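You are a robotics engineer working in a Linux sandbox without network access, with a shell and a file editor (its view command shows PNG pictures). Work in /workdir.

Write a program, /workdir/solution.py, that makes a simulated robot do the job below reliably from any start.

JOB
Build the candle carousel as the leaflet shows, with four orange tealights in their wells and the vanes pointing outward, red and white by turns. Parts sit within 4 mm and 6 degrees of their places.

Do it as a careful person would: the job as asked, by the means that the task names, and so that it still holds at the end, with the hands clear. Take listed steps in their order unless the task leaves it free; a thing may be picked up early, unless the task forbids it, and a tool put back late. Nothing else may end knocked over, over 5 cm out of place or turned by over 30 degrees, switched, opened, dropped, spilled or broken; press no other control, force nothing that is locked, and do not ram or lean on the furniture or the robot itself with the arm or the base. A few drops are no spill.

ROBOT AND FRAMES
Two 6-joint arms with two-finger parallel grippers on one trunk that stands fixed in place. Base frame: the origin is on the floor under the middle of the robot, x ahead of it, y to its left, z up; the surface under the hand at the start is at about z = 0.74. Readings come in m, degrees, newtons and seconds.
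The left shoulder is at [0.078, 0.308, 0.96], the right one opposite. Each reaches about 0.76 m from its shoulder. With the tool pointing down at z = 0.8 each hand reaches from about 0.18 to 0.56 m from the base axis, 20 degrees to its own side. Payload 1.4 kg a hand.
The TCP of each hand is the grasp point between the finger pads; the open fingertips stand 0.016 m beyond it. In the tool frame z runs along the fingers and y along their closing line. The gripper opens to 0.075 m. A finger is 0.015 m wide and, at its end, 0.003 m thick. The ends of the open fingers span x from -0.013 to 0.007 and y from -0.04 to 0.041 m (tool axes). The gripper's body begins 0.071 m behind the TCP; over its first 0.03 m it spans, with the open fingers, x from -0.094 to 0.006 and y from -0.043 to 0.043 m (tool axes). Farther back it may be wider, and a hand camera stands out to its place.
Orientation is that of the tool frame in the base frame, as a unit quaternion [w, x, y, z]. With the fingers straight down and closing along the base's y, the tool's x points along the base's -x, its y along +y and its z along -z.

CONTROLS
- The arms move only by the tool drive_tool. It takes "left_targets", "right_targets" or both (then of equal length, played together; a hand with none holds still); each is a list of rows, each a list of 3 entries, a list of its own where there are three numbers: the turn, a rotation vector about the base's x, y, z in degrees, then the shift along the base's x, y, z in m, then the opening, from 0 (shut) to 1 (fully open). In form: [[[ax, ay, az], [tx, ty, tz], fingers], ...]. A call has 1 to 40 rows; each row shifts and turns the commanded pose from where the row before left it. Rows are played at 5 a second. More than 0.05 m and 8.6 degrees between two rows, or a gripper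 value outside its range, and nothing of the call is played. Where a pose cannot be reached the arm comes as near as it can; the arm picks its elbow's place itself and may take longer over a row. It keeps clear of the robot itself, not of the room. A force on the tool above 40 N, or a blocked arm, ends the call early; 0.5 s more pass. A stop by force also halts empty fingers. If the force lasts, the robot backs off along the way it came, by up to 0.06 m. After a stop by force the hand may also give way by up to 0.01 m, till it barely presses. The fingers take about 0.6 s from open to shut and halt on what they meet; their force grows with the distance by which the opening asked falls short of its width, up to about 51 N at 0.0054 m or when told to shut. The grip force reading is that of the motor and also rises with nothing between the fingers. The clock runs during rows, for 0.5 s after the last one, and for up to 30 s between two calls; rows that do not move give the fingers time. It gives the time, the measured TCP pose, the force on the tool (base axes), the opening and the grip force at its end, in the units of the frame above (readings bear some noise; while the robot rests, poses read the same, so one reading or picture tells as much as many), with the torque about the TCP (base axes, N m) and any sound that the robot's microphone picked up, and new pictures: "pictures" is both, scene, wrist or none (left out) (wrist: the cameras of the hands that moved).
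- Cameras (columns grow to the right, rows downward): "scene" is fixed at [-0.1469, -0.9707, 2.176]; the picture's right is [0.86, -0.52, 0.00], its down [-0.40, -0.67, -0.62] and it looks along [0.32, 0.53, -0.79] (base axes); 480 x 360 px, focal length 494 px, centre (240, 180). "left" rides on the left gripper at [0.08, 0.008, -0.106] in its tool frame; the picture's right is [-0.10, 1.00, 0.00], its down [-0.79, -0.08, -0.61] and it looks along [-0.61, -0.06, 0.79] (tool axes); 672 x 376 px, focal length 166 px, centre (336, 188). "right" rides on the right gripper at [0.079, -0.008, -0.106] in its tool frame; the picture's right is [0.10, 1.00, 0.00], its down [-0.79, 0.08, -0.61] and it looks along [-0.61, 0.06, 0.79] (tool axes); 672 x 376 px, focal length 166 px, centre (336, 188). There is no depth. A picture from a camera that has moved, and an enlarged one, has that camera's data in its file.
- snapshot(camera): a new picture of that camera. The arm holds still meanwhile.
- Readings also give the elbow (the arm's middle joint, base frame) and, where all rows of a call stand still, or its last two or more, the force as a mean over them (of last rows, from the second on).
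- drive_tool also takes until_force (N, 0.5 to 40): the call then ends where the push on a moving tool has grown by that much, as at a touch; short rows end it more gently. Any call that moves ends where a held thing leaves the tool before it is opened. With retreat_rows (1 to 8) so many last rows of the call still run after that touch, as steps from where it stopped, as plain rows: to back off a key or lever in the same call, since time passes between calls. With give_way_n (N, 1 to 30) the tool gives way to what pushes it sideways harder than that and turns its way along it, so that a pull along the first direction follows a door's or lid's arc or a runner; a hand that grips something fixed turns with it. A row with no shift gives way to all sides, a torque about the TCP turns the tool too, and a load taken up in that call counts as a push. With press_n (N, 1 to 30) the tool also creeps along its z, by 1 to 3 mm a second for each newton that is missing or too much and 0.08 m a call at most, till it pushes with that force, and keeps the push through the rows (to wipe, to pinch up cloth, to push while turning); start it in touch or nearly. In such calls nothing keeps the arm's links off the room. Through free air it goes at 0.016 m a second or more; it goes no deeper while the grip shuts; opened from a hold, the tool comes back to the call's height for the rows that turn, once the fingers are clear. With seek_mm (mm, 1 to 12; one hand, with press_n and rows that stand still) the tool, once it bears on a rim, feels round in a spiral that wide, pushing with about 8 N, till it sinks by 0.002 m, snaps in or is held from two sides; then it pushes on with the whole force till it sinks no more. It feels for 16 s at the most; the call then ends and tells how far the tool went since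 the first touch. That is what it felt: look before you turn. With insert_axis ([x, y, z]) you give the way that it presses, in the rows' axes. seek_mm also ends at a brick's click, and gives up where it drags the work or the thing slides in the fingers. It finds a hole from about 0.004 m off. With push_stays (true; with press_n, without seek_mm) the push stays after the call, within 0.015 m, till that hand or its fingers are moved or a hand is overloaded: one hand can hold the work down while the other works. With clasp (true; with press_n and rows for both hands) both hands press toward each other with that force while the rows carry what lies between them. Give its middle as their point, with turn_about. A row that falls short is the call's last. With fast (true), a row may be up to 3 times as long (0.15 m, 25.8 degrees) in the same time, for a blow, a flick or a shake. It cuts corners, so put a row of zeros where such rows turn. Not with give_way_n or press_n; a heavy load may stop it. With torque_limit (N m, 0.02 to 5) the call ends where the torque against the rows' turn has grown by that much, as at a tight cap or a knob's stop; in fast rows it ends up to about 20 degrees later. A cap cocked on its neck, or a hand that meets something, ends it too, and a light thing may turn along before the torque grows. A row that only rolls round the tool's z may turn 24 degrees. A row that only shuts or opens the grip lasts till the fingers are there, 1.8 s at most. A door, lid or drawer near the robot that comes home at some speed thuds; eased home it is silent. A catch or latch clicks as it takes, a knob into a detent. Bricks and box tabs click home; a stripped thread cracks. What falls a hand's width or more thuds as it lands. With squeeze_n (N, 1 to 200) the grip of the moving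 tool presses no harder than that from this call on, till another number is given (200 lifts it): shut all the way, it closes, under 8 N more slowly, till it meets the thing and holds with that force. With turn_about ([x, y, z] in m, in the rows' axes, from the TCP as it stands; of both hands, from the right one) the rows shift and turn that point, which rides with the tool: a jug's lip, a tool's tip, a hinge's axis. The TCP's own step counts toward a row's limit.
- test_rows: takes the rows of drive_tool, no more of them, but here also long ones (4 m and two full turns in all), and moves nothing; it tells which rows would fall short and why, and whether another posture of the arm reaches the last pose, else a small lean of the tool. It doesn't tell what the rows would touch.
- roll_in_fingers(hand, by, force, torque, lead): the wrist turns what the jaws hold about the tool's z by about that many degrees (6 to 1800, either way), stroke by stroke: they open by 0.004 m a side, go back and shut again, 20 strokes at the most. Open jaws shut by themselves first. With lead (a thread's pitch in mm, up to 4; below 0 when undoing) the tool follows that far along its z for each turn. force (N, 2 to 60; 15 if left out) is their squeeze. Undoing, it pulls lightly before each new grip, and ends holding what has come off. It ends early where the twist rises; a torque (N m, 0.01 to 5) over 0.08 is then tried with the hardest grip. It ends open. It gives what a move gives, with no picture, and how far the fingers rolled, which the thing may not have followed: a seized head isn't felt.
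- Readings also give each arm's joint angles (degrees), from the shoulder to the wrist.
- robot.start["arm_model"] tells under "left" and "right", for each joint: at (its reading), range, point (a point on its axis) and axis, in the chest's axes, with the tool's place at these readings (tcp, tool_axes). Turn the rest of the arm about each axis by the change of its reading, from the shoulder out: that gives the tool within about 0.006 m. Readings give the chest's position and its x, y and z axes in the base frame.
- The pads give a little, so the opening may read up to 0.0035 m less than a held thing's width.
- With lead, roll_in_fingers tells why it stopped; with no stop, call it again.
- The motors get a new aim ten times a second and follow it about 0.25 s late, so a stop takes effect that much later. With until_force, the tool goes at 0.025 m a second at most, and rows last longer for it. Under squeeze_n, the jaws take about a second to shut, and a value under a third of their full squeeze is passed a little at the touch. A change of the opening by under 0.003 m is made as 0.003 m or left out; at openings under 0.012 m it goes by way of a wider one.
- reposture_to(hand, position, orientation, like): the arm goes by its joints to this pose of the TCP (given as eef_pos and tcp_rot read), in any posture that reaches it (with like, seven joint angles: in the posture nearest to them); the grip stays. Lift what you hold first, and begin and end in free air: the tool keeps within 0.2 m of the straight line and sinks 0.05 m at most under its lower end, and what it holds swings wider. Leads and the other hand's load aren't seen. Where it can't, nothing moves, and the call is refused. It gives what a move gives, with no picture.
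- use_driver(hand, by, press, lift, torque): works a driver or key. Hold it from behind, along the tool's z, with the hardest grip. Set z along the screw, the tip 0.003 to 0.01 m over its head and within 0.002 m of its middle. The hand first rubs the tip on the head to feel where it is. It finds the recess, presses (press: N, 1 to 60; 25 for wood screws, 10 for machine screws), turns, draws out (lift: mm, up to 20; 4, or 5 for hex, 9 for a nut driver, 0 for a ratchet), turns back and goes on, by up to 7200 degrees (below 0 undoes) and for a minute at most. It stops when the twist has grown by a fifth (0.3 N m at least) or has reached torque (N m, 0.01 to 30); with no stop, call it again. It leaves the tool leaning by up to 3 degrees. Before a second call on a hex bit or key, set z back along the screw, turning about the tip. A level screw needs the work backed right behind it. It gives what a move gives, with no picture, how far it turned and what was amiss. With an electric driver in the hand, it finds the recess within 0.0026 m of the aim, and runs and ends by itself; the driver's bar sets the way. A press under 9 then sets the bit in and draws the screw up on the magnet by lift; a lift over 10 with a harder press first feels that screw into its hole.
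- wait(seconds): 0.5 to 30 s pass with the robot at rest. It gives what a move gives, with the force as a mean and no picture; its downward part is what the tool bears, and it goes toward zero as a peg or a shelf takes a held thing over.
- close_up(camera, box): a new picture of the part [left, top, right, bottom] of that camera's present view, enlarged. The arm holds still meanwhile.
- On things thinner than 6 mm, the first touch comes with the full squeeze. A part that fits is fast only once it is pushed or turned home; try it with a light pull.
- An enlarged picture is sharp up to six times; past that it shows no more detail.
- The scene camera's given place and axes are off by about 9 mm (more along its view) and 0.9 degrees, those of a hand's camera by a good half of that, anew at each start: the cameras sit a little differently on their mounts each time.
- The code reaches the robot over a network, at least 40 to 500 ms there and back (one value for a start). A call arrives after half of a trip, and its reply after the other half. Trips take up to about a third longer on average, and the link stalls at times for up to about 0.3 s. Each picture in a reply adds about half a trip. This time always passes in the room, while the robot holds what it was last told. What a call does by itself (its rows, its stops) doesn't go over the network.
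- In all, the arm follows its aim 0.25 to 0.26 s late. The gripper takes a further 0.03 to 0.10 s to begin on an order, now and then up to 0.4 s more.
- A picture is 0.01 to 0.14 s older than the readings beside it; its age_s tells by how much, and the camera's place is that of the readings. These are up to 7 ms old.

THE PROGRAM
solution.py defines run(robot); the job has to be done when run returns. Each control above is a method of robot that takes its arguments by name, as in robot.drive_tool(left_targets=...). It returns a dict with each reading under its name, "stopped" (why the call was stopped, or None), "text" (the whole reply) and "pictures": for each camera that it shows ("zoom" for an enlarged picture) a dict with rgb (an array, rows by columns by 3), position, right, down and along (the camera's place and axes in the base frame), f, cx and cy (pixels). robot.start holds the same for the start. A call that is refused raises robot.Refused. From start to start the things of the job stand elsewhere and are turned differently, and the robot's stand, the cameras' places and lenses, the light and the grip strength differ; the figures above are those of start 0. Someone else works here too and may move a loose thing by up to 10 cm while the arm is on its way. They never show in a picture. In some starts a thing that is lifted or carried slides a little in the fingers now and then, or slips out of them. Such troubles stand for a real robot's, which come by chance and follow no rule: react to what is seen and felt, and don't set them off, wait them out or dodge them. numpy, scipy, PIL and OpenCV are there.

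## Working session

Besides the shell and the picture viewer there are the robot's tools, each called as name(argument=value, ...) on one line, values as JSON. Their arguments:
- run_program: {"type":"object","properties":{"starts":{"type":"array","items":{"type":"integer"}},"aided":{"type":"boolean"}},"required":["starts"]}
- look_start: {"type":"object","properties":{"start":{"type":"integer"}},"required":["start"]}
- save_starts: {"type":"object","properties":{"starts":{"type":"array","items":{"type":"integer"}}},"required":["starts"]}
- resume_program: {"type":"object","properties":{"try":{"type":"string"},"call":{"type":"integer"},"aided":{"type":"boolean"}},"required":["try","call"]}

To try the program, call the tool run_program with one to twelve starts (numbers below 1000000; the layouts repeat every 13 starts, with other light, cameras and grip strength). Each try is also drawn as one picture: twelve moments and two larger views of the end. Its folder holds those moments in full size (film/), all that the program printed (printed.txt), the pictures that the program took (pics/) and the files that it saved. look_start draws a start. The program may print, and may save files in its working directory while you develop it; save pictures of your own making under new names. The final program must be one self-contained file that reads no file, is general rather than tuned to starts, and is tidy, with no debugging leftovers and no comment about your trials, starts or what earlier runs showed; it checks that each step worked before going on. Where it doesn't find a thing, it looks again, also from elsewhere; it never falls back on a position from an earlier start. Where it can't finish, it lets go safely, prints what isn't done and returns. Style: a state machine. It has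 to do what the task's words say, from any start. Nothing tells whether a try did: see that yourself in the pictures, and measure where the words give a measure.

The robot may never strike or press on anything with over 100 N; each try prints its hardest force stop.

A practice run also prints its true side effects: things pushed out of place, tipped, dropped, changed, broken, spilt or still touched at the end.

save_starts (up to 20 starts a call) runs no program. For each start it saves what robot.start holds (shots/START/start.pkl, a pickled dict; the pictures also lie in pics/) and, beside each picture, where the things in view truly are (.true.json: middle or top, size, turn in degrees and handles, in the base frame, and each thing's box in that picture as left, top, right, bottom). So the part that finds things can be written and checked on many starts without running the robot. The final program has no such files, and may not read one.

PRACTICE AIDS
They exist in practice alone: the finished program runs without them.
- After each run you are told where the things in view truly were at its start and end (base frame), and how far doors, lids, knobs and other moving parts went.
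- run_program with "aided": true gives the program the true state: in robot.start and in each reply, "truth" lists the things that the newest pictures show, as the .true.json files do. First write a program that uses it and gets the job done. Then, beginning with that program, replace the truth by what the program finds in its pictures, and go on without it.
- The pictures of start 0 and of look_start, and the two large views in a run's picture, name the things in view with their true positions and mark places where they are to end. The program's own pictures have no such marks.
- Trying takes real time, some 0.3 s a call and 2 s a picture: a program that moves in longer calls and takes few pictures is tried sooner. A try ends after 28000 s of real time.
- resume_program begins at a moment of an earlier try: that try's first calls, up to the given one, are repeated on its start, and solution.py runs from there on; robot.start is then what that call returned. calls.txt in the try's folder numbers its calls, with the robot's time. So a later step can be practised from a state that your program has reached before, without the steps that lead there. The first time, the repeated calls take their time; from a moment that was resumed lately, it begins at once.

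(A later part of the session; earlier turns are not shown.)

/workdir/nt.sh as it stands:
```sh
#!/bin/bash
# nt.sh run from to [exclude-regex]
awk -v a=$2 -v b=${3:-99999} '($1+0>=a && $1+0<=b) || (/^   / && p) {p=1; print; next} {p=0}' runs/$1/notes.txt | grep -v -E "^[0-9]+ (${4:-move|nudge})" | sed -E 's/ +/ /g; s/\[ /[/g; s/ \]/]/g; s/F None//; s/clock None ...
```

run_program(starts=[4060,4073,4086,4099,4085,4076], aided=true)

```text
start 4060: the program ran to its end; ended at 2223 s after 1096 calls; force stops 0; side effects: none; picture: runs/041_start4060/film.png
truly, at the start (base frame, m): carousel base middle [0.475, 0.121, 0.753], turned 96.0 degrees; spindle middle [0.555, 0.482, 0.826], turned -90.0 degrees; wooden tree middle [0.335, 0.206, 0.758], turned -11.0 degrees; vane hub middle [0.606, 0.328, 0.761], turned -158.0 degrees; finial middle [0.554, 0.413, 0.786], turned -90.0 degrees; orange tealight middle [0.37, 0.508, 0.756], turned 99.0 degrees; orange tealight middle [0.322, 0.426, 0.754], turned -23.0 degrees; orange tealight middle [0.487, 0.482, 0.756], turned -13.0 degrees; orange tealight middle [0.41, 0.401, 0.756], turned -120.0 degrees; red vane middle [0.365, 0.002, 0.753], turned -8.0 degrees; white vane middle [0.464, -0.087, 0.765], turned -90.0 degrees; red vane middle [0.464, -0.199, 0.765], turned -90.0 degrees; white vane middle [0.38, -0.237, 0.752], turned -85.0 degrees; red vane middle [0.612, -0.084, 0.749], turned -109.0 degrees; white vane middle [0.544, -0.199, 0.765], turned -90.0 degrees; spindle board middle [0.46, 0.405, 0.755], turned -90.0 degrees
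truly, at the end (base frame, m): carousel base middle [0.475, 0.121, 0.753], turned 96.0 degrees; spindle middle [0.475, 0.122, 0.821], turned -111.0 degrees; wooden tree middle [0.475, 0.121, 0.804], turned 32.0 degrees; vane hub middle [0.475, 0.122, 0.894], turned 18.0 degrees; finial middle [0.475, 0.123, 0.924], turned -127.0 degrees; orange tealight middle [0.518, 0.177, 0.767], turned 46.0 degrees; orange tealight middle [0.529, 0.077, 0.767], turned -170.0 degrees; orange tealight middle [0.419, 0.165, 0.767], turned -61.0 degrees; orange tealight middle [0.43, 0.066, 0.767], turned -172.0 degrees; red vane middle [0.488, 0.183, 0.909], turned 78.0 degrees; white vane middle [0.533, 0.142, 0.909], turned 18.0 degrees; red vane middle [0.417, 0.104, 0.911], turned -162.0 degrees; white vane middle [0.429, 0.164, 0.909], turned 138.0 degrees; red vane middle [0.521, 0.082, 0.911], turned -42.0 degrees; white vane middle [0.462, 0.063, 0.911], turned -102.0 degrees; spindle board middle [0.46, 0.405, 0.755], turned -90.0 degrees
SETBACK 688 the white vane is not where it was
SETBACK 693 no free way for the left arm
SETBACK 822 the white vane is not where it was
SETBACK 834 no free way for the left arm
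The carousel is built.

start 4073: the program ran to its end; ended at 2049 s after 983 calls; force stops 0; side effects: none; picture: runs/041_start4073/film.png
truly, at the start (base frame, m): carousel base middle [0.475, 0.121, 0.753], turned 96.0 degrees; spindle middle [0.555, 0.482, 0.826], turned -90.0 degrees; wooden tree middle [0.335, 0.206, 0.758], turned -11.0 degrees; vane hub middle [0.606, 0.328, 0.761], turned -158.0 degrees; finial middle [0.554, 0.413, 0.786], turned -90.0 degrees; orange tealight middle [0.37, 0.508, 0.756], turned 99.0 degrees; orange tealight middle [0.322, 0.426, 0.754], turned -23.0 degrees; orange tealight middle [0.487, 0.482, 0.756], turned -13.0 degrees; orange tealight middle [0.41, 0.401, 0.756], turned -120.0 degrees; red vane middle [0.365, 0.002, 0.753], turned -8.0 degrees; white vane middle [0.464, -0.087, 0.765], turned -90.0 degrees; red vane middle [0.464, -0.199, 0.765], turned -90.0 degrees; white vane middle [0.38, -0.237, 0.752], turned -85.0 degrees; red vane middle [0.612, -0.084, 0.749], turned -109.0 degrees; white vane middle [0.544, -0.199, 0.765], turned -90.0 degrees; spindle board middle [0.46, 0.405, 0.755], turned -90.0 degrees
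truly, at the end (base frame, m): carousel base middle [0.475, 0.121, 0.753], turned 96.0 degrees; spindle middle [0.426, 0.305, 0.758], turned 8.0 degrees; wooden tree middle [0.43, 0.262, 0.761], turned 180.0 degrees; vane hub middle [0.452, 0.144, 0.786], turned -171.0 degrees; finial middle [0.554, 0.413, 0.786], turned -90.0 degrees; orange tealight middle [0.518, 0.176, 0.767], turned 51.0 degrees; orange tealight middle [0.529, 0.077, 0.767], turned -169.0 degrees; orange tealight middle [0.419, 0.165, 0.767], turned -65.0 degrees; orange tealight middle [0.43, 0.066, 0.767], turned -168.0 degrees; red vane middle [0.431, 0.085, 0.796], turned -112.0 degrees; white vane middle [0.394, 0.132, 0.808], turned -171.0 degrees; red vane middle [0.514, 0.151, 0.797], turned 10.0 degrees; white vane middle [0.491, 0.095, 0.789], turned -51.0 degrees; red vane middle [0.34, 0.007, 0.751], turned -123.0 degrees; white vane middle [0.469, -0.102, 0.756], turned -67.0 degrees; spindle board middle [0.46, 0.405, 0.755], turned -90.0 degrees
SETBACK 671 the hub is not where it was
SETBACK 703 the white vane is not where it was
SETBACK 713 the hub is not made out
SETBACK 721 the white vane is not where it was
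SETBACK 729 the white vane is not where it was
SETBACK 739 the hub is not made out
SETBACK 747 the white vane had to be laid down
SETBACK 755 the hub is not made out
SETBACK 766 the hub is not made out
SETBACK 874 the red vane cannot be lined up with its place
SETBACK 914 the red vane cannot be lined up with its place
SETBACK 948 the red vane had to be laid down
SETBACK 953 the red vane is not where it was
SETBACK 971 the hub is not where it was
SETBACK 982 the hub is not made out
Not in place, or not seen to be: white vane, red vane, finial (the hub is not made out).

start 4086: the program ran to its end; ended at 2050 s after 997 calls; force stops 0; side effects: none; picture: runs/041_start4086/film.png
truly, at the start (base frame, m): carousel base middle [0.475, 0.121, 0.753], turned 96.0 degrees; spindle middle [0.555, 0.483, 0.826], turned -90.0 degrees; wooden tree middle [0.335, 0.206, 0.758], turned -11.0 degrees; vane hub middle [0.606, 0.328, 0.761], turned -158.0 degrees; finial middle [0.554, 0.413, 0.786], turned -90.0 degrees; orange tealight middle [0.37, 0.508, 0.756], turned 99.0 degrees; orange tealight middle [0.321, 0.426, 0.754], turned -23.0 degrees; orange tealight middle [0.487, 0.482, 0.756], turned -13.0 degrees; orange tealight middle [0.41, 0.401, 0.756], turned -120.0 degrees; red vane middle [0.365, 0.002, 0.753], turned -8.0 degrees; white vane middle [0.464, -0.087, 0.765], turned -90.0 degrees; red vane middle [0.464, -0.199, 0.765], turned -90.0 degrees; white vane middle [0.38, -0.237, 0.752], turned -85.0 degrees; red vane middle [0.612, -0.084, 0.749], turned -109.0 degrees; white vane middle [0.544, -0.199, 0.765], turned -90.0 degrees; vane board middle [0.46, -0.145, 0.752], turned -90.0 degrees
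truly, at the end (base frame, m): carousel base middle [0.475, 0.121, 0.753], turned 96.0 degrees; spindle middle [0.474, 0.122, 0.821], turned -119.0 degrees; wooden tree middle [0.475, 0.121, 0.804], turned 44.0 degrees; vane hub middle [0.474, 0.122, 0.894], turned -28.0 degrees; finial middle [0.473, 0.122, 0.924], turned -130.0 degrees; orange tealight middle [0.518, 0.176, 0.767], turned 43.0 degrees; orange tealight middle [0.529, 0.077, 0.767], turned -169.0 degrees; orange tealight middle [0.419, 0.166, 0.767], turned -45.0 degrees; orange tealight middle [0.43, 0.066, 0.767], turned -172.0 degrees; red vane middle [0.476, 0.061, 0.91], turned -88.0 degrees; white vane middle [0.528, 0.093, 0.911], turned -28.0 degrees; red vane middle [0.419, 0.15, 0.909], turned 152.0 degrees; white vane middle [0.471, 0.183, 0.91], turned 92.0 degrees; red vane middle [0.525, 0.155, 0.91], turned 32.0 degrees; white vane middle [0.422, 0.089, 0.91], turned -148.0 degrees; spindle board middle [0.46, 0.405, 0.755], turned -90.0 degrees
The carousel is built.

start 4099: the program ran to its end; ended at 1859 s after 1012 calls; force stops 0; side effects: none; picture: runs/041_start4099/film.png
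truly, at the start (base frame, m): carousel base middle [0.475, 0.121, 0.753], turned 96.0 degrees; spindle middle [0.555, 0.482, 0.826], turned -90.0 degrees; wooden tree middle [0.335, 0.206, 0.758], turned -11.0 degrees; vane hub middle [0.606, 0.328, 0.761], turned -158.0 degrees; finial middle [0.554, 0.413, 0.786], turned -90.0 degrees; orange tealight middle [0.37, 0.508, 0.756], turned 99.0 degrees; orange tealight middle [0.322, 0.426, 0.754], turned -23.0 degrees; orange tealight middle [0.487, 0.482, 0.756], turned -13.0 degrees; orange tealight middle [0.41, 0.401, 0.756], turned -120.0 degrees; red vane middle [0.365, 0.002, 0.753], turned -8.0 degrees; white vane middle [0.464, -0.087, 0.765], turned -90.0 degrees; red vane middle [0.464, -0.199, 0.765], turned -90.0 degrees; white vane middle [0.38, -0.237, 0.752], turned -85.0 degrees; red vane middle [0.612, -0.084, 0.749], turned -109.0 degrees; white vane middle [0.544, -0.199, 0.765], turned -90.0 degrees; vane board middle [0.46, -0.145, 0.752], turned -90.0 degrees
truly, at the end (base frame, m): carousel base middle [0.458, 0.077, 0.753], turned 85.0 degrees; spindle middle [0.457, 0.077, 0.821], turned -134.0 degrees; wooden tree middle [0.458, 0.077, 0.804], turned 34.0 degrees; vane hub middle [0.457, 0.078, 0.894], turned 160.0 degrees; finial middle [0.458, 0.079, 0.924], turned -129.0 degrees; orange tealight middle [0.512, 0.122, 0.767], turned 55.0 degrees; orange tealight middle [0.503, 0.024, 0.767], turned 178.0 degrees; orange tealight middle [0.412, 0.131, 0.767], turned -70.0 degrees; orange tealight middle [0.404, 0.032, 0.767], turned 176.0 degrees; red vane middle [0.447, 0.139, 0.909], turned 100.0 degrees; white vane middle [0.4, 0.1, 0.91], turned 160.0 degrees; red vane middle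 [0.515, 0.057, 0.91], turned -20.0 degrees; white vane middle [0.504, 0.118, 0.909], turned 40.0 degrees; red vane middle [0.41, 0.039, 0.911], turned -140.0 degrees; white vane middle [0.468, 0.018, 0.911], turned -80.0 degrees; spindle board middle [0.46, 0.405, 0.755], turned -90.0 degrees
SETBACK 110 the tealight is not where it was
SETBACK 329 the place for the spindle is not where it was
The carousel is built.

start 4085: the program ran to its end; ended at 1639 s after 934 calls; force stops 0; side effects: none; picture: runs/041_start4085/film.png
truly, at the start (base frame, m): carousel base middle [0.541, 0.082, 0.753], turned -92.0 degrees; spindle middle [0.606, 0.465, 0.826], turned -94.0 degrees; wooden tree middle [0.51, 0.298, 0.787], turned 170.0 degrees; vane hub middle [0.391, 0.317, 0.764], turned 51.0 degrees; finial middle [0.601, 0.396, 0.786], turned -94.0 degrees; orange tealight middle [0.436, 0.522, 0.753], turned -52.0 degrees; orange tealight middle [0.366, 0.454, 0.753], turned -93.0 degrees; orange tealight middle [0.497, 0.47, 0.756], turned -12.0 degrees; orange tealight middle [0.548, 0.405, 0.756], turned 50.0 degrees; red vane middle [0.378, -0.052, 0.756], turned -22.0 degrees; white vane middle [0.506, -0.086, 0.756], turned -8.0 degrees; red vane middle [0.509, -0.193, 0.765], turned -89.0 degrees; white vane middle [0.429, -0.195, 0.765], turned -89.0 degrees; red vane middle [0.587, -0.08, 0.765], turned -89.0 degrees; white vane middle [0.589, -0.192, 0.765], turned -89.0 degrees; spindle board middle [0.507, 0.394, 0.755], turned -94.0 degrees
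truly, at the end (base frame, m): carousel base middle [0.541, 0.082, 0.753], turned -92.0 degrees; spindle middle [0.541, 0.082, 0.821], turned -117.0 degrees; wooden tree middle [0.541, 0.082, 0.804], turned 146.0 degrees; vane hub middle [0.542, 0.083, 0.894], turned 136.0 degrees; finial middle [0.542, 0.083, 0.924], turned -130.0 degrees; orange tealight middle [0.592, 0.13, 0.767], turned -126.0 degrees; orange tealight middle [0.588, 0.03, 0.767], turned 123.0 degrees; orange tealight middle [0.488, 0.034, 0.767], turned -71.0 degrees; orange tealight middle [0.492, 0.134, 0.767], turned 13.0 degrees; red vane middle [0.557, 0.142, 0.909], turned 76.0 degrees; white vane middle [0.498, 0.125, 0.91], turned 136.0 degrees; red vane middle [0.586, 0.041, 0.91], turned -44.0 degrees; white vane middle [0.601, 0.1, 0.909], turned 16.0 degrees; red vane middle [0.483, 0.066, 0.911], turned -164.0 degrees; white vane middle [0.527, 0.023, 0.911], turned -104.0 degrees; spindle board middle [0.507, 0.394, 0.755], turned -94.0 degrees
The carousel is built.

start 4076: the program ran to its end; ended at 1764 s after 1070 calls; force stops 0; side effects: none; picture: runs/041_start4076/film.png
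truly, at the start (base frame, m): carousel base middle [0.539, 0.006, 0.753], turned -89.0 degrees; spindle middle [0.617, 0.376, 0.826], turned -94.0 degrees; wooden tree middle [0.597, 0.23, 0.787], turned -94.0 degrees; vane hub middle [0.398, 0.179, 0.76], turned 21.0 degrees; finial middle [0.612, 0.307, 0.786], turned -94.0 degrees; orange tealight middle [0.383, 0.382, 0.754], turned 97.0 degrees; orange tealight middle [0.41, 0.31, 0.756], turned -166.0 degrees; orange tealight middle [0.47, 0.375, 0.756], turned -179.0 degrees; orange tealight middle [0.562, 0.311, 0.756], turned 80.0 degrees; red vane middle [0.355, -0.194, 0.747], turned -121.0 degrees; white vane middle [0.514, -0.187, 0.765], turned -90.0 degrees; red vane middle [0.514, -0.299, 0.765], turned -90.0 degrees; white vane middle [0.434, -0.299, 0.765], turned -90.0 degrees; red vane middle [0.641, -0.141, 0.752], turned 69.0 degrees; white vane middle [0.594, -0.299, 0.765], turned -90.0 degrees; vane board middle [0.51, -0.245, 0.752], turned -90.0 degrees
truly, at the end (base frame, m): carousel base middle [0.539, 0.006, 0.753], turned -89.0 degrees; spindle middle [0.538, 0.006, 0.821], turned -166.0 degrees; wooden tree middle [0.539, 0.006, 0.804], turned -121.0 degrees; vane hub middle [0.538, 0.007, 0.894], turned 142.0 degrees; finial middle [0.538, 0.008, 0.924], turned -127.0 degrees; orange tealight middle [0.489, -0.044, 0.767], turned -37.0 degrees; orange tealight middle [0.587, 0.057, 0.767], turned 171.0 degrees; orange tealight middle [0.488, 0.056, 0.767], turned 144.0 degrees; orange tealight middle [0.589, -0.044, 0.767], turned 46.0 degrees; red vane middle [0.595, 0.03, 0.91], turned 22.0 degrees; white vane middle [0.587, -0.03, 0.911], turned -38.0 degrees; red vane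 middle [0.49, 0.045, 0.909], turned 142.0 degrees; white vane middle [0.547, 0.068, 0.909], turned 82.0 degrees; red vane middle [0.53, -0.053, 0.911], turned -98.0 degrees; white vane middle [0.482, -0.016, 0.91], turned -158.0 degrees; vane board middle [0.509, -0.245, 0.752], turned -90.0 degrees
SETBACK 684 the white vane does not go in
SETBACK 1024 the finial cannot be lined up with its place
The carousel is built.
```

```bash
cd /workdir && W=190 ./nt.sh 041_start4073 640 716 "steer|surprise|find" | head -130
```

```text
641 measure right hub ok sup 1.00 shown 0.20 r 0.17 [-0.66 1.25 -0.33 0.02 0.04 -0.02]
641 measure right white vane ok sup 0.98 shown 1.00 r 0.19 [0.01 -0.48 -0.02 -0.09 -0.03 -0.03]
642 measure left hub ok sup 0.96 shown 0.87 r 0.11 [0.51 -0.47 0.14 -0.06 0.09 -0.06]
642 measure left white vane ok sup 1.00 shown 0.67 r 0.17 [0.1 0.04 0.02 -0.08 0.03 -0.14]
643 nudge [0. -0. 0. 0. -0.33 0.] [-0.12 0.04 0.02 -0.11 -0.26 -0.09] [0 0 0 0 0 0]
645 measure right hub ok sup 1.00 shown 0.21 r 0.17 [-0.59 1.22 -0.29 0.03 0.04 -0.02]
645 measure right white vane ok sup 0.96 shown 1.00 r 0.19 [-0.02 -0.84 0.08 -0.02 -0.16 -0.02]
646 measure left hub ok sup 0.97 shown 0.83 r 0.11 [0.61 0.33 0.15 0.02 0.11 -0.02]
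646 measure left white vane ok sup 0.99 shown 0.66 r 0.17 [0.13 0.07 0.01 -0.09 0.02 -0.16]
647 nudge [0. 0.19 0. 0. 0. 0.] [-0.06 0.1 0.07 -0.08 -0.04 0.04] [0 0 0 0 0 0]
649 measure right hub ok sup 0.96 shown 0.20 r 0.17 [-0.44 0.82 -0.21 0.03 0.04 -0.01]
649 measure right white vane ok sup 0.97 shown 1.00 r 0.19 [0.1 -0.54 0.09 -0. -0.11 0.]
650 measure left hub ok sup 0.97 shown 0.86 r 0.11 [0.53 -0.12 0.14 0.01 0.04 -0.03]
650 measure left white vane ok sup 0.99 shown 0.65 r 0.17 [0.11 0.07 0.02 -0.07 0.02 -0.12]
650 enter left tip [1.23 -0.42 5.61] tilt [-0.31 -1.75 0.03] sd [0.16 0.18 0.11 0.15 0.14 0.26] q [34.74 24.22 98.66 25.11 140.89 50.54]  true[531. 153. 928.] d[-3.44 2.47 -1.44] yaw 32.0 ti
651 nudge [0. 1.03 0. 0.52 0. 0.96] [-0.08 1.06 0.11 0.07 -0.09 0.34] [0 0 0 0 0 0]
652 nudge [0. 0.66 0. 0. -0.29 0.] [0.06 0.96 -0.02 0.01 -0. -0.01] [0 1 0 0 0 0]
653 nudge [0. 0.61 0. 0. 0. 1.06] [-0.09 0.25 0.05 0.01 -0.03 0.83] [0 1 0 0 0 0]
654 nudge [-0.41 -0. 0. 0. -1.39 0.] [-0.49 -0.01 0.03 -0.15 -0.81 0.07] [0 0 0 0 0 0]
654 pushed left tip [0.56 1.23 -13.66] tilt [-0.55 0.07 0.03] sd [0.33 0.39 0.5 0.17 0.16 0.27] q [34.25 26.48 98.82 25.03 139.95 51.74] F [0.2, -0.8, -0.2] true[530. 154. 908.] d[-2.9 3.57 
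656 measure right hub ok sup 0.85 shown 0.33 r 0.17 [1.08 1.31 -0.26 -0.25 0.63 2.06]
656 measure right white vane ok sup 0.92 shown 0.42 r 0.20 [0.04 -0.46 0.07 -0.03 -0.07 -0.09]
657 measure left hub ok sup 0.97 shown 0.74 r 0.11 [1.15 1.24 0.44 -0.04 0.09 -0.07]
657 measure left white vane NO sup 0.00 shown 0.00 r 0.17 [0. 0. 0. 0. 0. 0.]
657 track white vane 0.82 0.82 [-6.21 -2.41 -0.64 -3.2 4.43 -2.85]
657 pushed left tip [-0.32 -0.84 -13.29] tilt [-0.28 -0.68 0.03] sd [0.27 0.27 0.17 0.25 0.27 0.47] q [34.29 26.47 98.76 25.11 139.99 51.77]  true[530. 155. 908.] d[-2.93 2.4 -1.59] yaw 32.0
659 move left [3.85 -2.71 -1.31 8.28 1.81 5.41] [-0.36 0.39 0.5 -0.78 0.19 0.08]
659 state CHECK white vane clock 1176.0 real 1201 cpu 80
660 measure left white vane NO sup 0.51 shown 0.31 r 0.19 [-1.47 1.67 0.38 1.53 -0.74 -0.07]
660 track white vane 0.59 0.59 [-1.22 -4.65 2.67 -0.31 -4.94 -2.55]
660 measure left hub NO sup 0.19 shown 1.26 r 0.13 [-0.65 -0.38 -0.2 -1.19 -0.68 0.07]
660 track hub 0.6 0.52 [-2.04 0.81 -0.42 -4.29 -0.64 6.16]
661 measure right white vane NO sup 0.08 shown 0.53 r 0.19 [0.44 -0.05 0.47 -0.13 -0.04 -0.]
661 track white vane 0.31 0.34 [-0.14 -0.49 7.85 -3.64 -5.06 -5.33]
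661 measure right hub NO sup 0.41 shown 0.33 r 0.17 [0.19 0.3 -0.23 0.14 0.03 0.12]
661 track hub 0.46 0.43 [0.78 2.72 -2.83 2.24 -2.28 -4.87]
661 seated white vane [1.53 3.62] [1.12 -1.88 1.4 2.77 -2.23 -0.66] true[512. 146. 924.] d[15.69 6.58 -12.67] yaw 32.0 tilt 1
661 state CHOOSE white vane  real 1206 cpu 81
661 plan white vane 2 5.52 60
661 state LOCATE white vane  real 1211 cpu 86
662 move left [-52.35 -32.91 3.09 46.55 -52.25 -57.82] [0.24 -0.16 0.14 -0.04 0.21 0.24]
663 move right [-16.16 -5.82 15.86 23.19 30.54 -29.68] [-0.1 -0.2 0.19 -0.27 -0. -0.07]
664 inspect white vane 0 0.92
664 measure right white vane ok sup 0.98 shown 1.11 r 0.19 [-0.01 -0.02 0.03 -0. 0.02 0.]
665 move right [2.67 1.53 2.39 -11. -7.12 70.08] [-0.1 -0.02 0.07 -0.11 0.17 -0.11]
666 measure right white vane ok sup 0.97 shown 0.95 r 0.18 [0.58 0.49 0.56 0.47 -0.4 0.02]
666 inspect white vane 0.87 0.89
666 settle -2.6
666 things 
 white vane [540.92 -196.32 765.92] z[-0. -0.04 1.] yaw -89 true[542. -197. 765.] d[-1.08 0.68 0.92] yaw -90.0 tilt 2
667 measure right vane board ok sup 0.98 shown 2.33 r 0.15 [-1.82 -0.32 -0.38 0.16 0.33 0.08]
667 state PLAN white vane  real 1248 cpu 89
667 plan white vane 2 5.44 60
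667 state TURN_ROTOR white vane  real 1250 cpu 91
667 fork left 60 60
668 move right [-29.81 -52.96 21.25 58.38 8.84 -37.9] [-0.17 -0.17 0.07 -0.2 -0.13 -0.05]
670 move left [35.47 36.15 -21.62 -33.31 -8.76 -5.54] [0.11 0.26 0.13 0.31 0.05 -0.08]
671 measure left hub NO sup 0.12 shown 1.21 r 0.15 [-0.26 -0.48 0.97 -0.1 0.13 0.2]
671 track hub 0.23 0.2 [-0.52 -1.75 0.81 -0.66 0.01 -2.48]
671 setback the hub is not where it was
671 state RECOVER white vane  real 1265 cpu 92
674 move right [41.18 55.31 -51.87 -13.29 -30.72 61.92] [0.26 -0.14 0.24 -0.52 0.22 0.11]
675 measure right hub NO sup 0.38 shown 1.21 r 0.25 [-1.37 5.53 2.62 -0.78 -1.15 0.92]
675 track hub 0.5 0.45 [-1.09 8.19 -3.53 -0.14 1.25 6.51]
675 measure right hub NO sup 0.38 shown 1.21 r 0.25 [-1.37 5.53 2.62 -0.78 -1.15 0.92]
675 track hub 0.56 0.52 [0.6 4.35 2.98 1.55 2.66 -20.79]
675 rotor [-3.72 -3.33 -3.4 -3.2 -3.45 -3.46]
676 move right [21.51 -23.62 32.42 -28.36 35.61 -1.88] [-0. -0.26 0.32 -0.19 -0.09 -0.01]
677 measure right hub NO sup 0.27 shown 1.12 r 0.26 [4.35 -0.11 3.53 -0.13 1.83 -0.34]
677 track hub 0.33 0.34 [-3.38 -0.9 -1.75 1.87 3.17 -4.4]
677 measure right hub NO sup 0.27 shown 1.12 r 0.26 [4.35 -0.11 3.53 -0.13 1.83 -0.34]
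677 track hub 0.36 0.34 [2.49 -3.74 2.86 -5.78 3.65 -4.02]
678 move right [-15.43 3.83 2.32 -9.02 -47.31 -148.08] [0.02 0.06 -0.44 0.2 -0.01 0.12]
679 measure right hub NO sup 0.49 shown 1.39 r 0.24 [-1.81 -0.8 -1.51 1.08 -1.49 2.59]
679 track hub 0.53 0.54 [-1.76 -0.83 -1.31 1.58 -0.18 3.07]
679 measure right hub NO sup 0.49 shown 1.39 r 0.24 [-1.81 -0.8 -1.51 1.08 -1.49 2.59]
679 track hub 0.54 0.54 [8.25 -1.56 6.04 7.88 -3.81 24.46]
679 state CHOOSE white vane  real 1295 cpu 100
679 state LOCATE white vane  real 1295 cpu 100
680 move left [-35.48 -36.19 21.7 33.18 8.57 5.16] [0.13 0.26 -0.2 -0.06 -0.1 0.27]
681 move right [-16.17 2.71 19.41 -14.57 32.97 40.26] [-0. 0.02 -0.32 0.27 0.02 -0.16]
682 inspect white vane 0 0.91
682 measure right white vane ok sup 0.98 shown 1.06 r 0.18 [-0.03 -0.01 0.03 -0.01 0.08 0.01]
683 move right [-4.3 13.96 -19.46 10.55 -2.39 90.28] [0.05 -0.11 -0.04 0.26 0.06 0.11]
684 measure right white vane ok sup 0.99 shown 1.17 r 0.18 [-0.09 -0.08 -0.22 0.57 0.15 0.21]
684 inspect white vane 0.88 0.89
684 settle -3.5
684 things 
 white vane [541. -195.37 766.94] z[-0. -0.04 1.] yaw -89 true[542. -197. 765.] d[-1. 1.63 1.94] yaw -90.0 tilt 2
685 measure right vane board ok sup 0.96 shown 2.95 r 0.16 [-1.37 0.68 0.04 0.25 0.18 0.24]
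685 state PLAN white vane  real 1311 cpu 102
685 plan white vane 2 5.61 0
685 state PICK white vane  real 1314 cpu 104
687 move right [-6.54 13.98 -20.35 35.28 -5.62 52.59] [-0.13 0.05 0. -0.04 -0.16 -0.11]
688 measure right white vane ok sup 0.98 shown 0.65 r 0.18 [-0.14 0.39 -0.84 0.23 0.14 -0.18]
689 move right [0.91 1.76 1.42 -3.45 0.14 1.05] [-0.18 0.2 -0.39 0.43 0.14 -0.37]
690 measure right white vane ok sup 0.99 shown 0.63 r 0.17 [0.21 0.41 0.13 0.11 0.03 0.17]
691 move right [0.77 1.19 0.94 -2.42 -0.17 0.77] [-0.1 -0.21 0.18 0.12 -0.02 0.13]
692 nudge [0.24 0. -0. 0. 0.48 0.] [0.23 0. 0.02 0.01 0.49 0.01] [0 0 0 0 0 0]
692 grasp right white vane err(tool) [0.29 0.91 0.13 -0.11 0.48 -0.07] q [5.76 59.72 65.81 53.62 72.97 95.44] G [5.62 0. 18.72] [-0.26 0. -0.97]
693 width 6.9 8.0
694 move right [-0.03 -3.04 -2.49 5.56 0.01 -0.03] [-0.06 -0.17 0.6 -0.45 -0.07 0.05]
695 measure right vane board ok sup 0.86 shown 5.97 r 0.20 [-0.68 0.58 0.04 0.14 -0.17 0.09]
697 measure right white vane ok sup 0.98 shown 0.29 r 0.16 [-0.16 1.45 0.16 -0.32 -0.48 0.71]
697 state CARRY white vane  real 1334 cpu 105
697 carry 5.33 hand over
699 move right [32.13 -41.83 74.19 -130.35 -12.39 -165.43] [-0.08 -0.07 0. 0.29 -0.22 -0.14]
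700 measure right white vane NO sup 0.56 shown 0.31 r 0.16 [1.04 -1.5 -0.29 0.31 0.19 -0.4]
700 track white vane 0.95 0.94 [-0.85 12.99 3.23 2.26 -2.62 13.99]
702 move left [56.14 13.36 -25.68 -9.78 14.41 54.69] [-0.01 0.24 -0.19 1. -0.04 -0.17]
703 measure left white vane NO sup 0.45 shown 0.83 r 0.19 [-0.16 0.97 -0.15 -0.34 0.51 0.74]
703 track white vane 0.45 0.45 [0.3 1.39 -0.52 -0.04 1.14 3.05]
703 setback the white vane is not where it was
703 state RECOVER white vane  real 1355 cpu 106
706 move left [-47.92 34.72 -0.74 -9.36 -19.64 -53.2] [-0.11 0.12 -0.26 -0.04 -0.05 -0.09]
707 measure left base NO sup 0.65 shown 6.30 r 0.31 [-0.92 -1.6 0.49 -0.12 0. -0.2]
707 base again 0.62
707 track base 0.78 0.66 [-0.83 -2.03 -0.1 -0.23 -0.18 -0.16]
708 move left [11.49 -16.82 8.99 0.6 -21.06 54.79] [-0.25 -0.15 -0.31 0.76 0.07 -0.32]
709 measure left hub NO sup 0.28 shown 1.23 r 0.23 [1.45 -1.29 0.72 2.6 -1.18 0.85]
709 track hub 0.37 0.36 [-7.65 3.96 -2.03 0.73 -5.13 -0.56]
709 measure left hub NO sup 0.28 shown 1.23 r 0.23 [1.45 -1.29 0.72 2.6 -1.18 0.85]
709 track hub 0.37 0.36 [-7.02 4.2 -0.03 0.62 -3. -23.69]
710 move left [14.39 9.24 -27.75 2.31 6.21 -146.81] [0.02 -0.12 0.06 0.17 -0.18 0.03]
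711 measure left hub NO sup 0.23 shown 1.30 r 0.25 [1.46 -6.88 0.35 -1.74 -0.73 -3.06]
711 track hub 0.36 0.34 [7.53 5.9 -4.13 9.13 4.6 -12.31]
711 measure left hub NO sup 0.23 shown 1.30 r 0.25 [1.46 -6.88 0.35 -1.74 -0.73 -3.06]
711 track hub 0.34 0.32 [5.74 10.25 -0.54 -0.75 4.57 24.65]
712 move left [-12.52 -3.12 9.71 -3.53 -3.55 59.29] [0.04 -0.33 0.15 -0.32 -0.02 0.01]
713 measure left hub NO sup 0.38 shown 1.13 r 0.23 [1.52 2.68 -0.01 -0.43 4.27 6.82]
```

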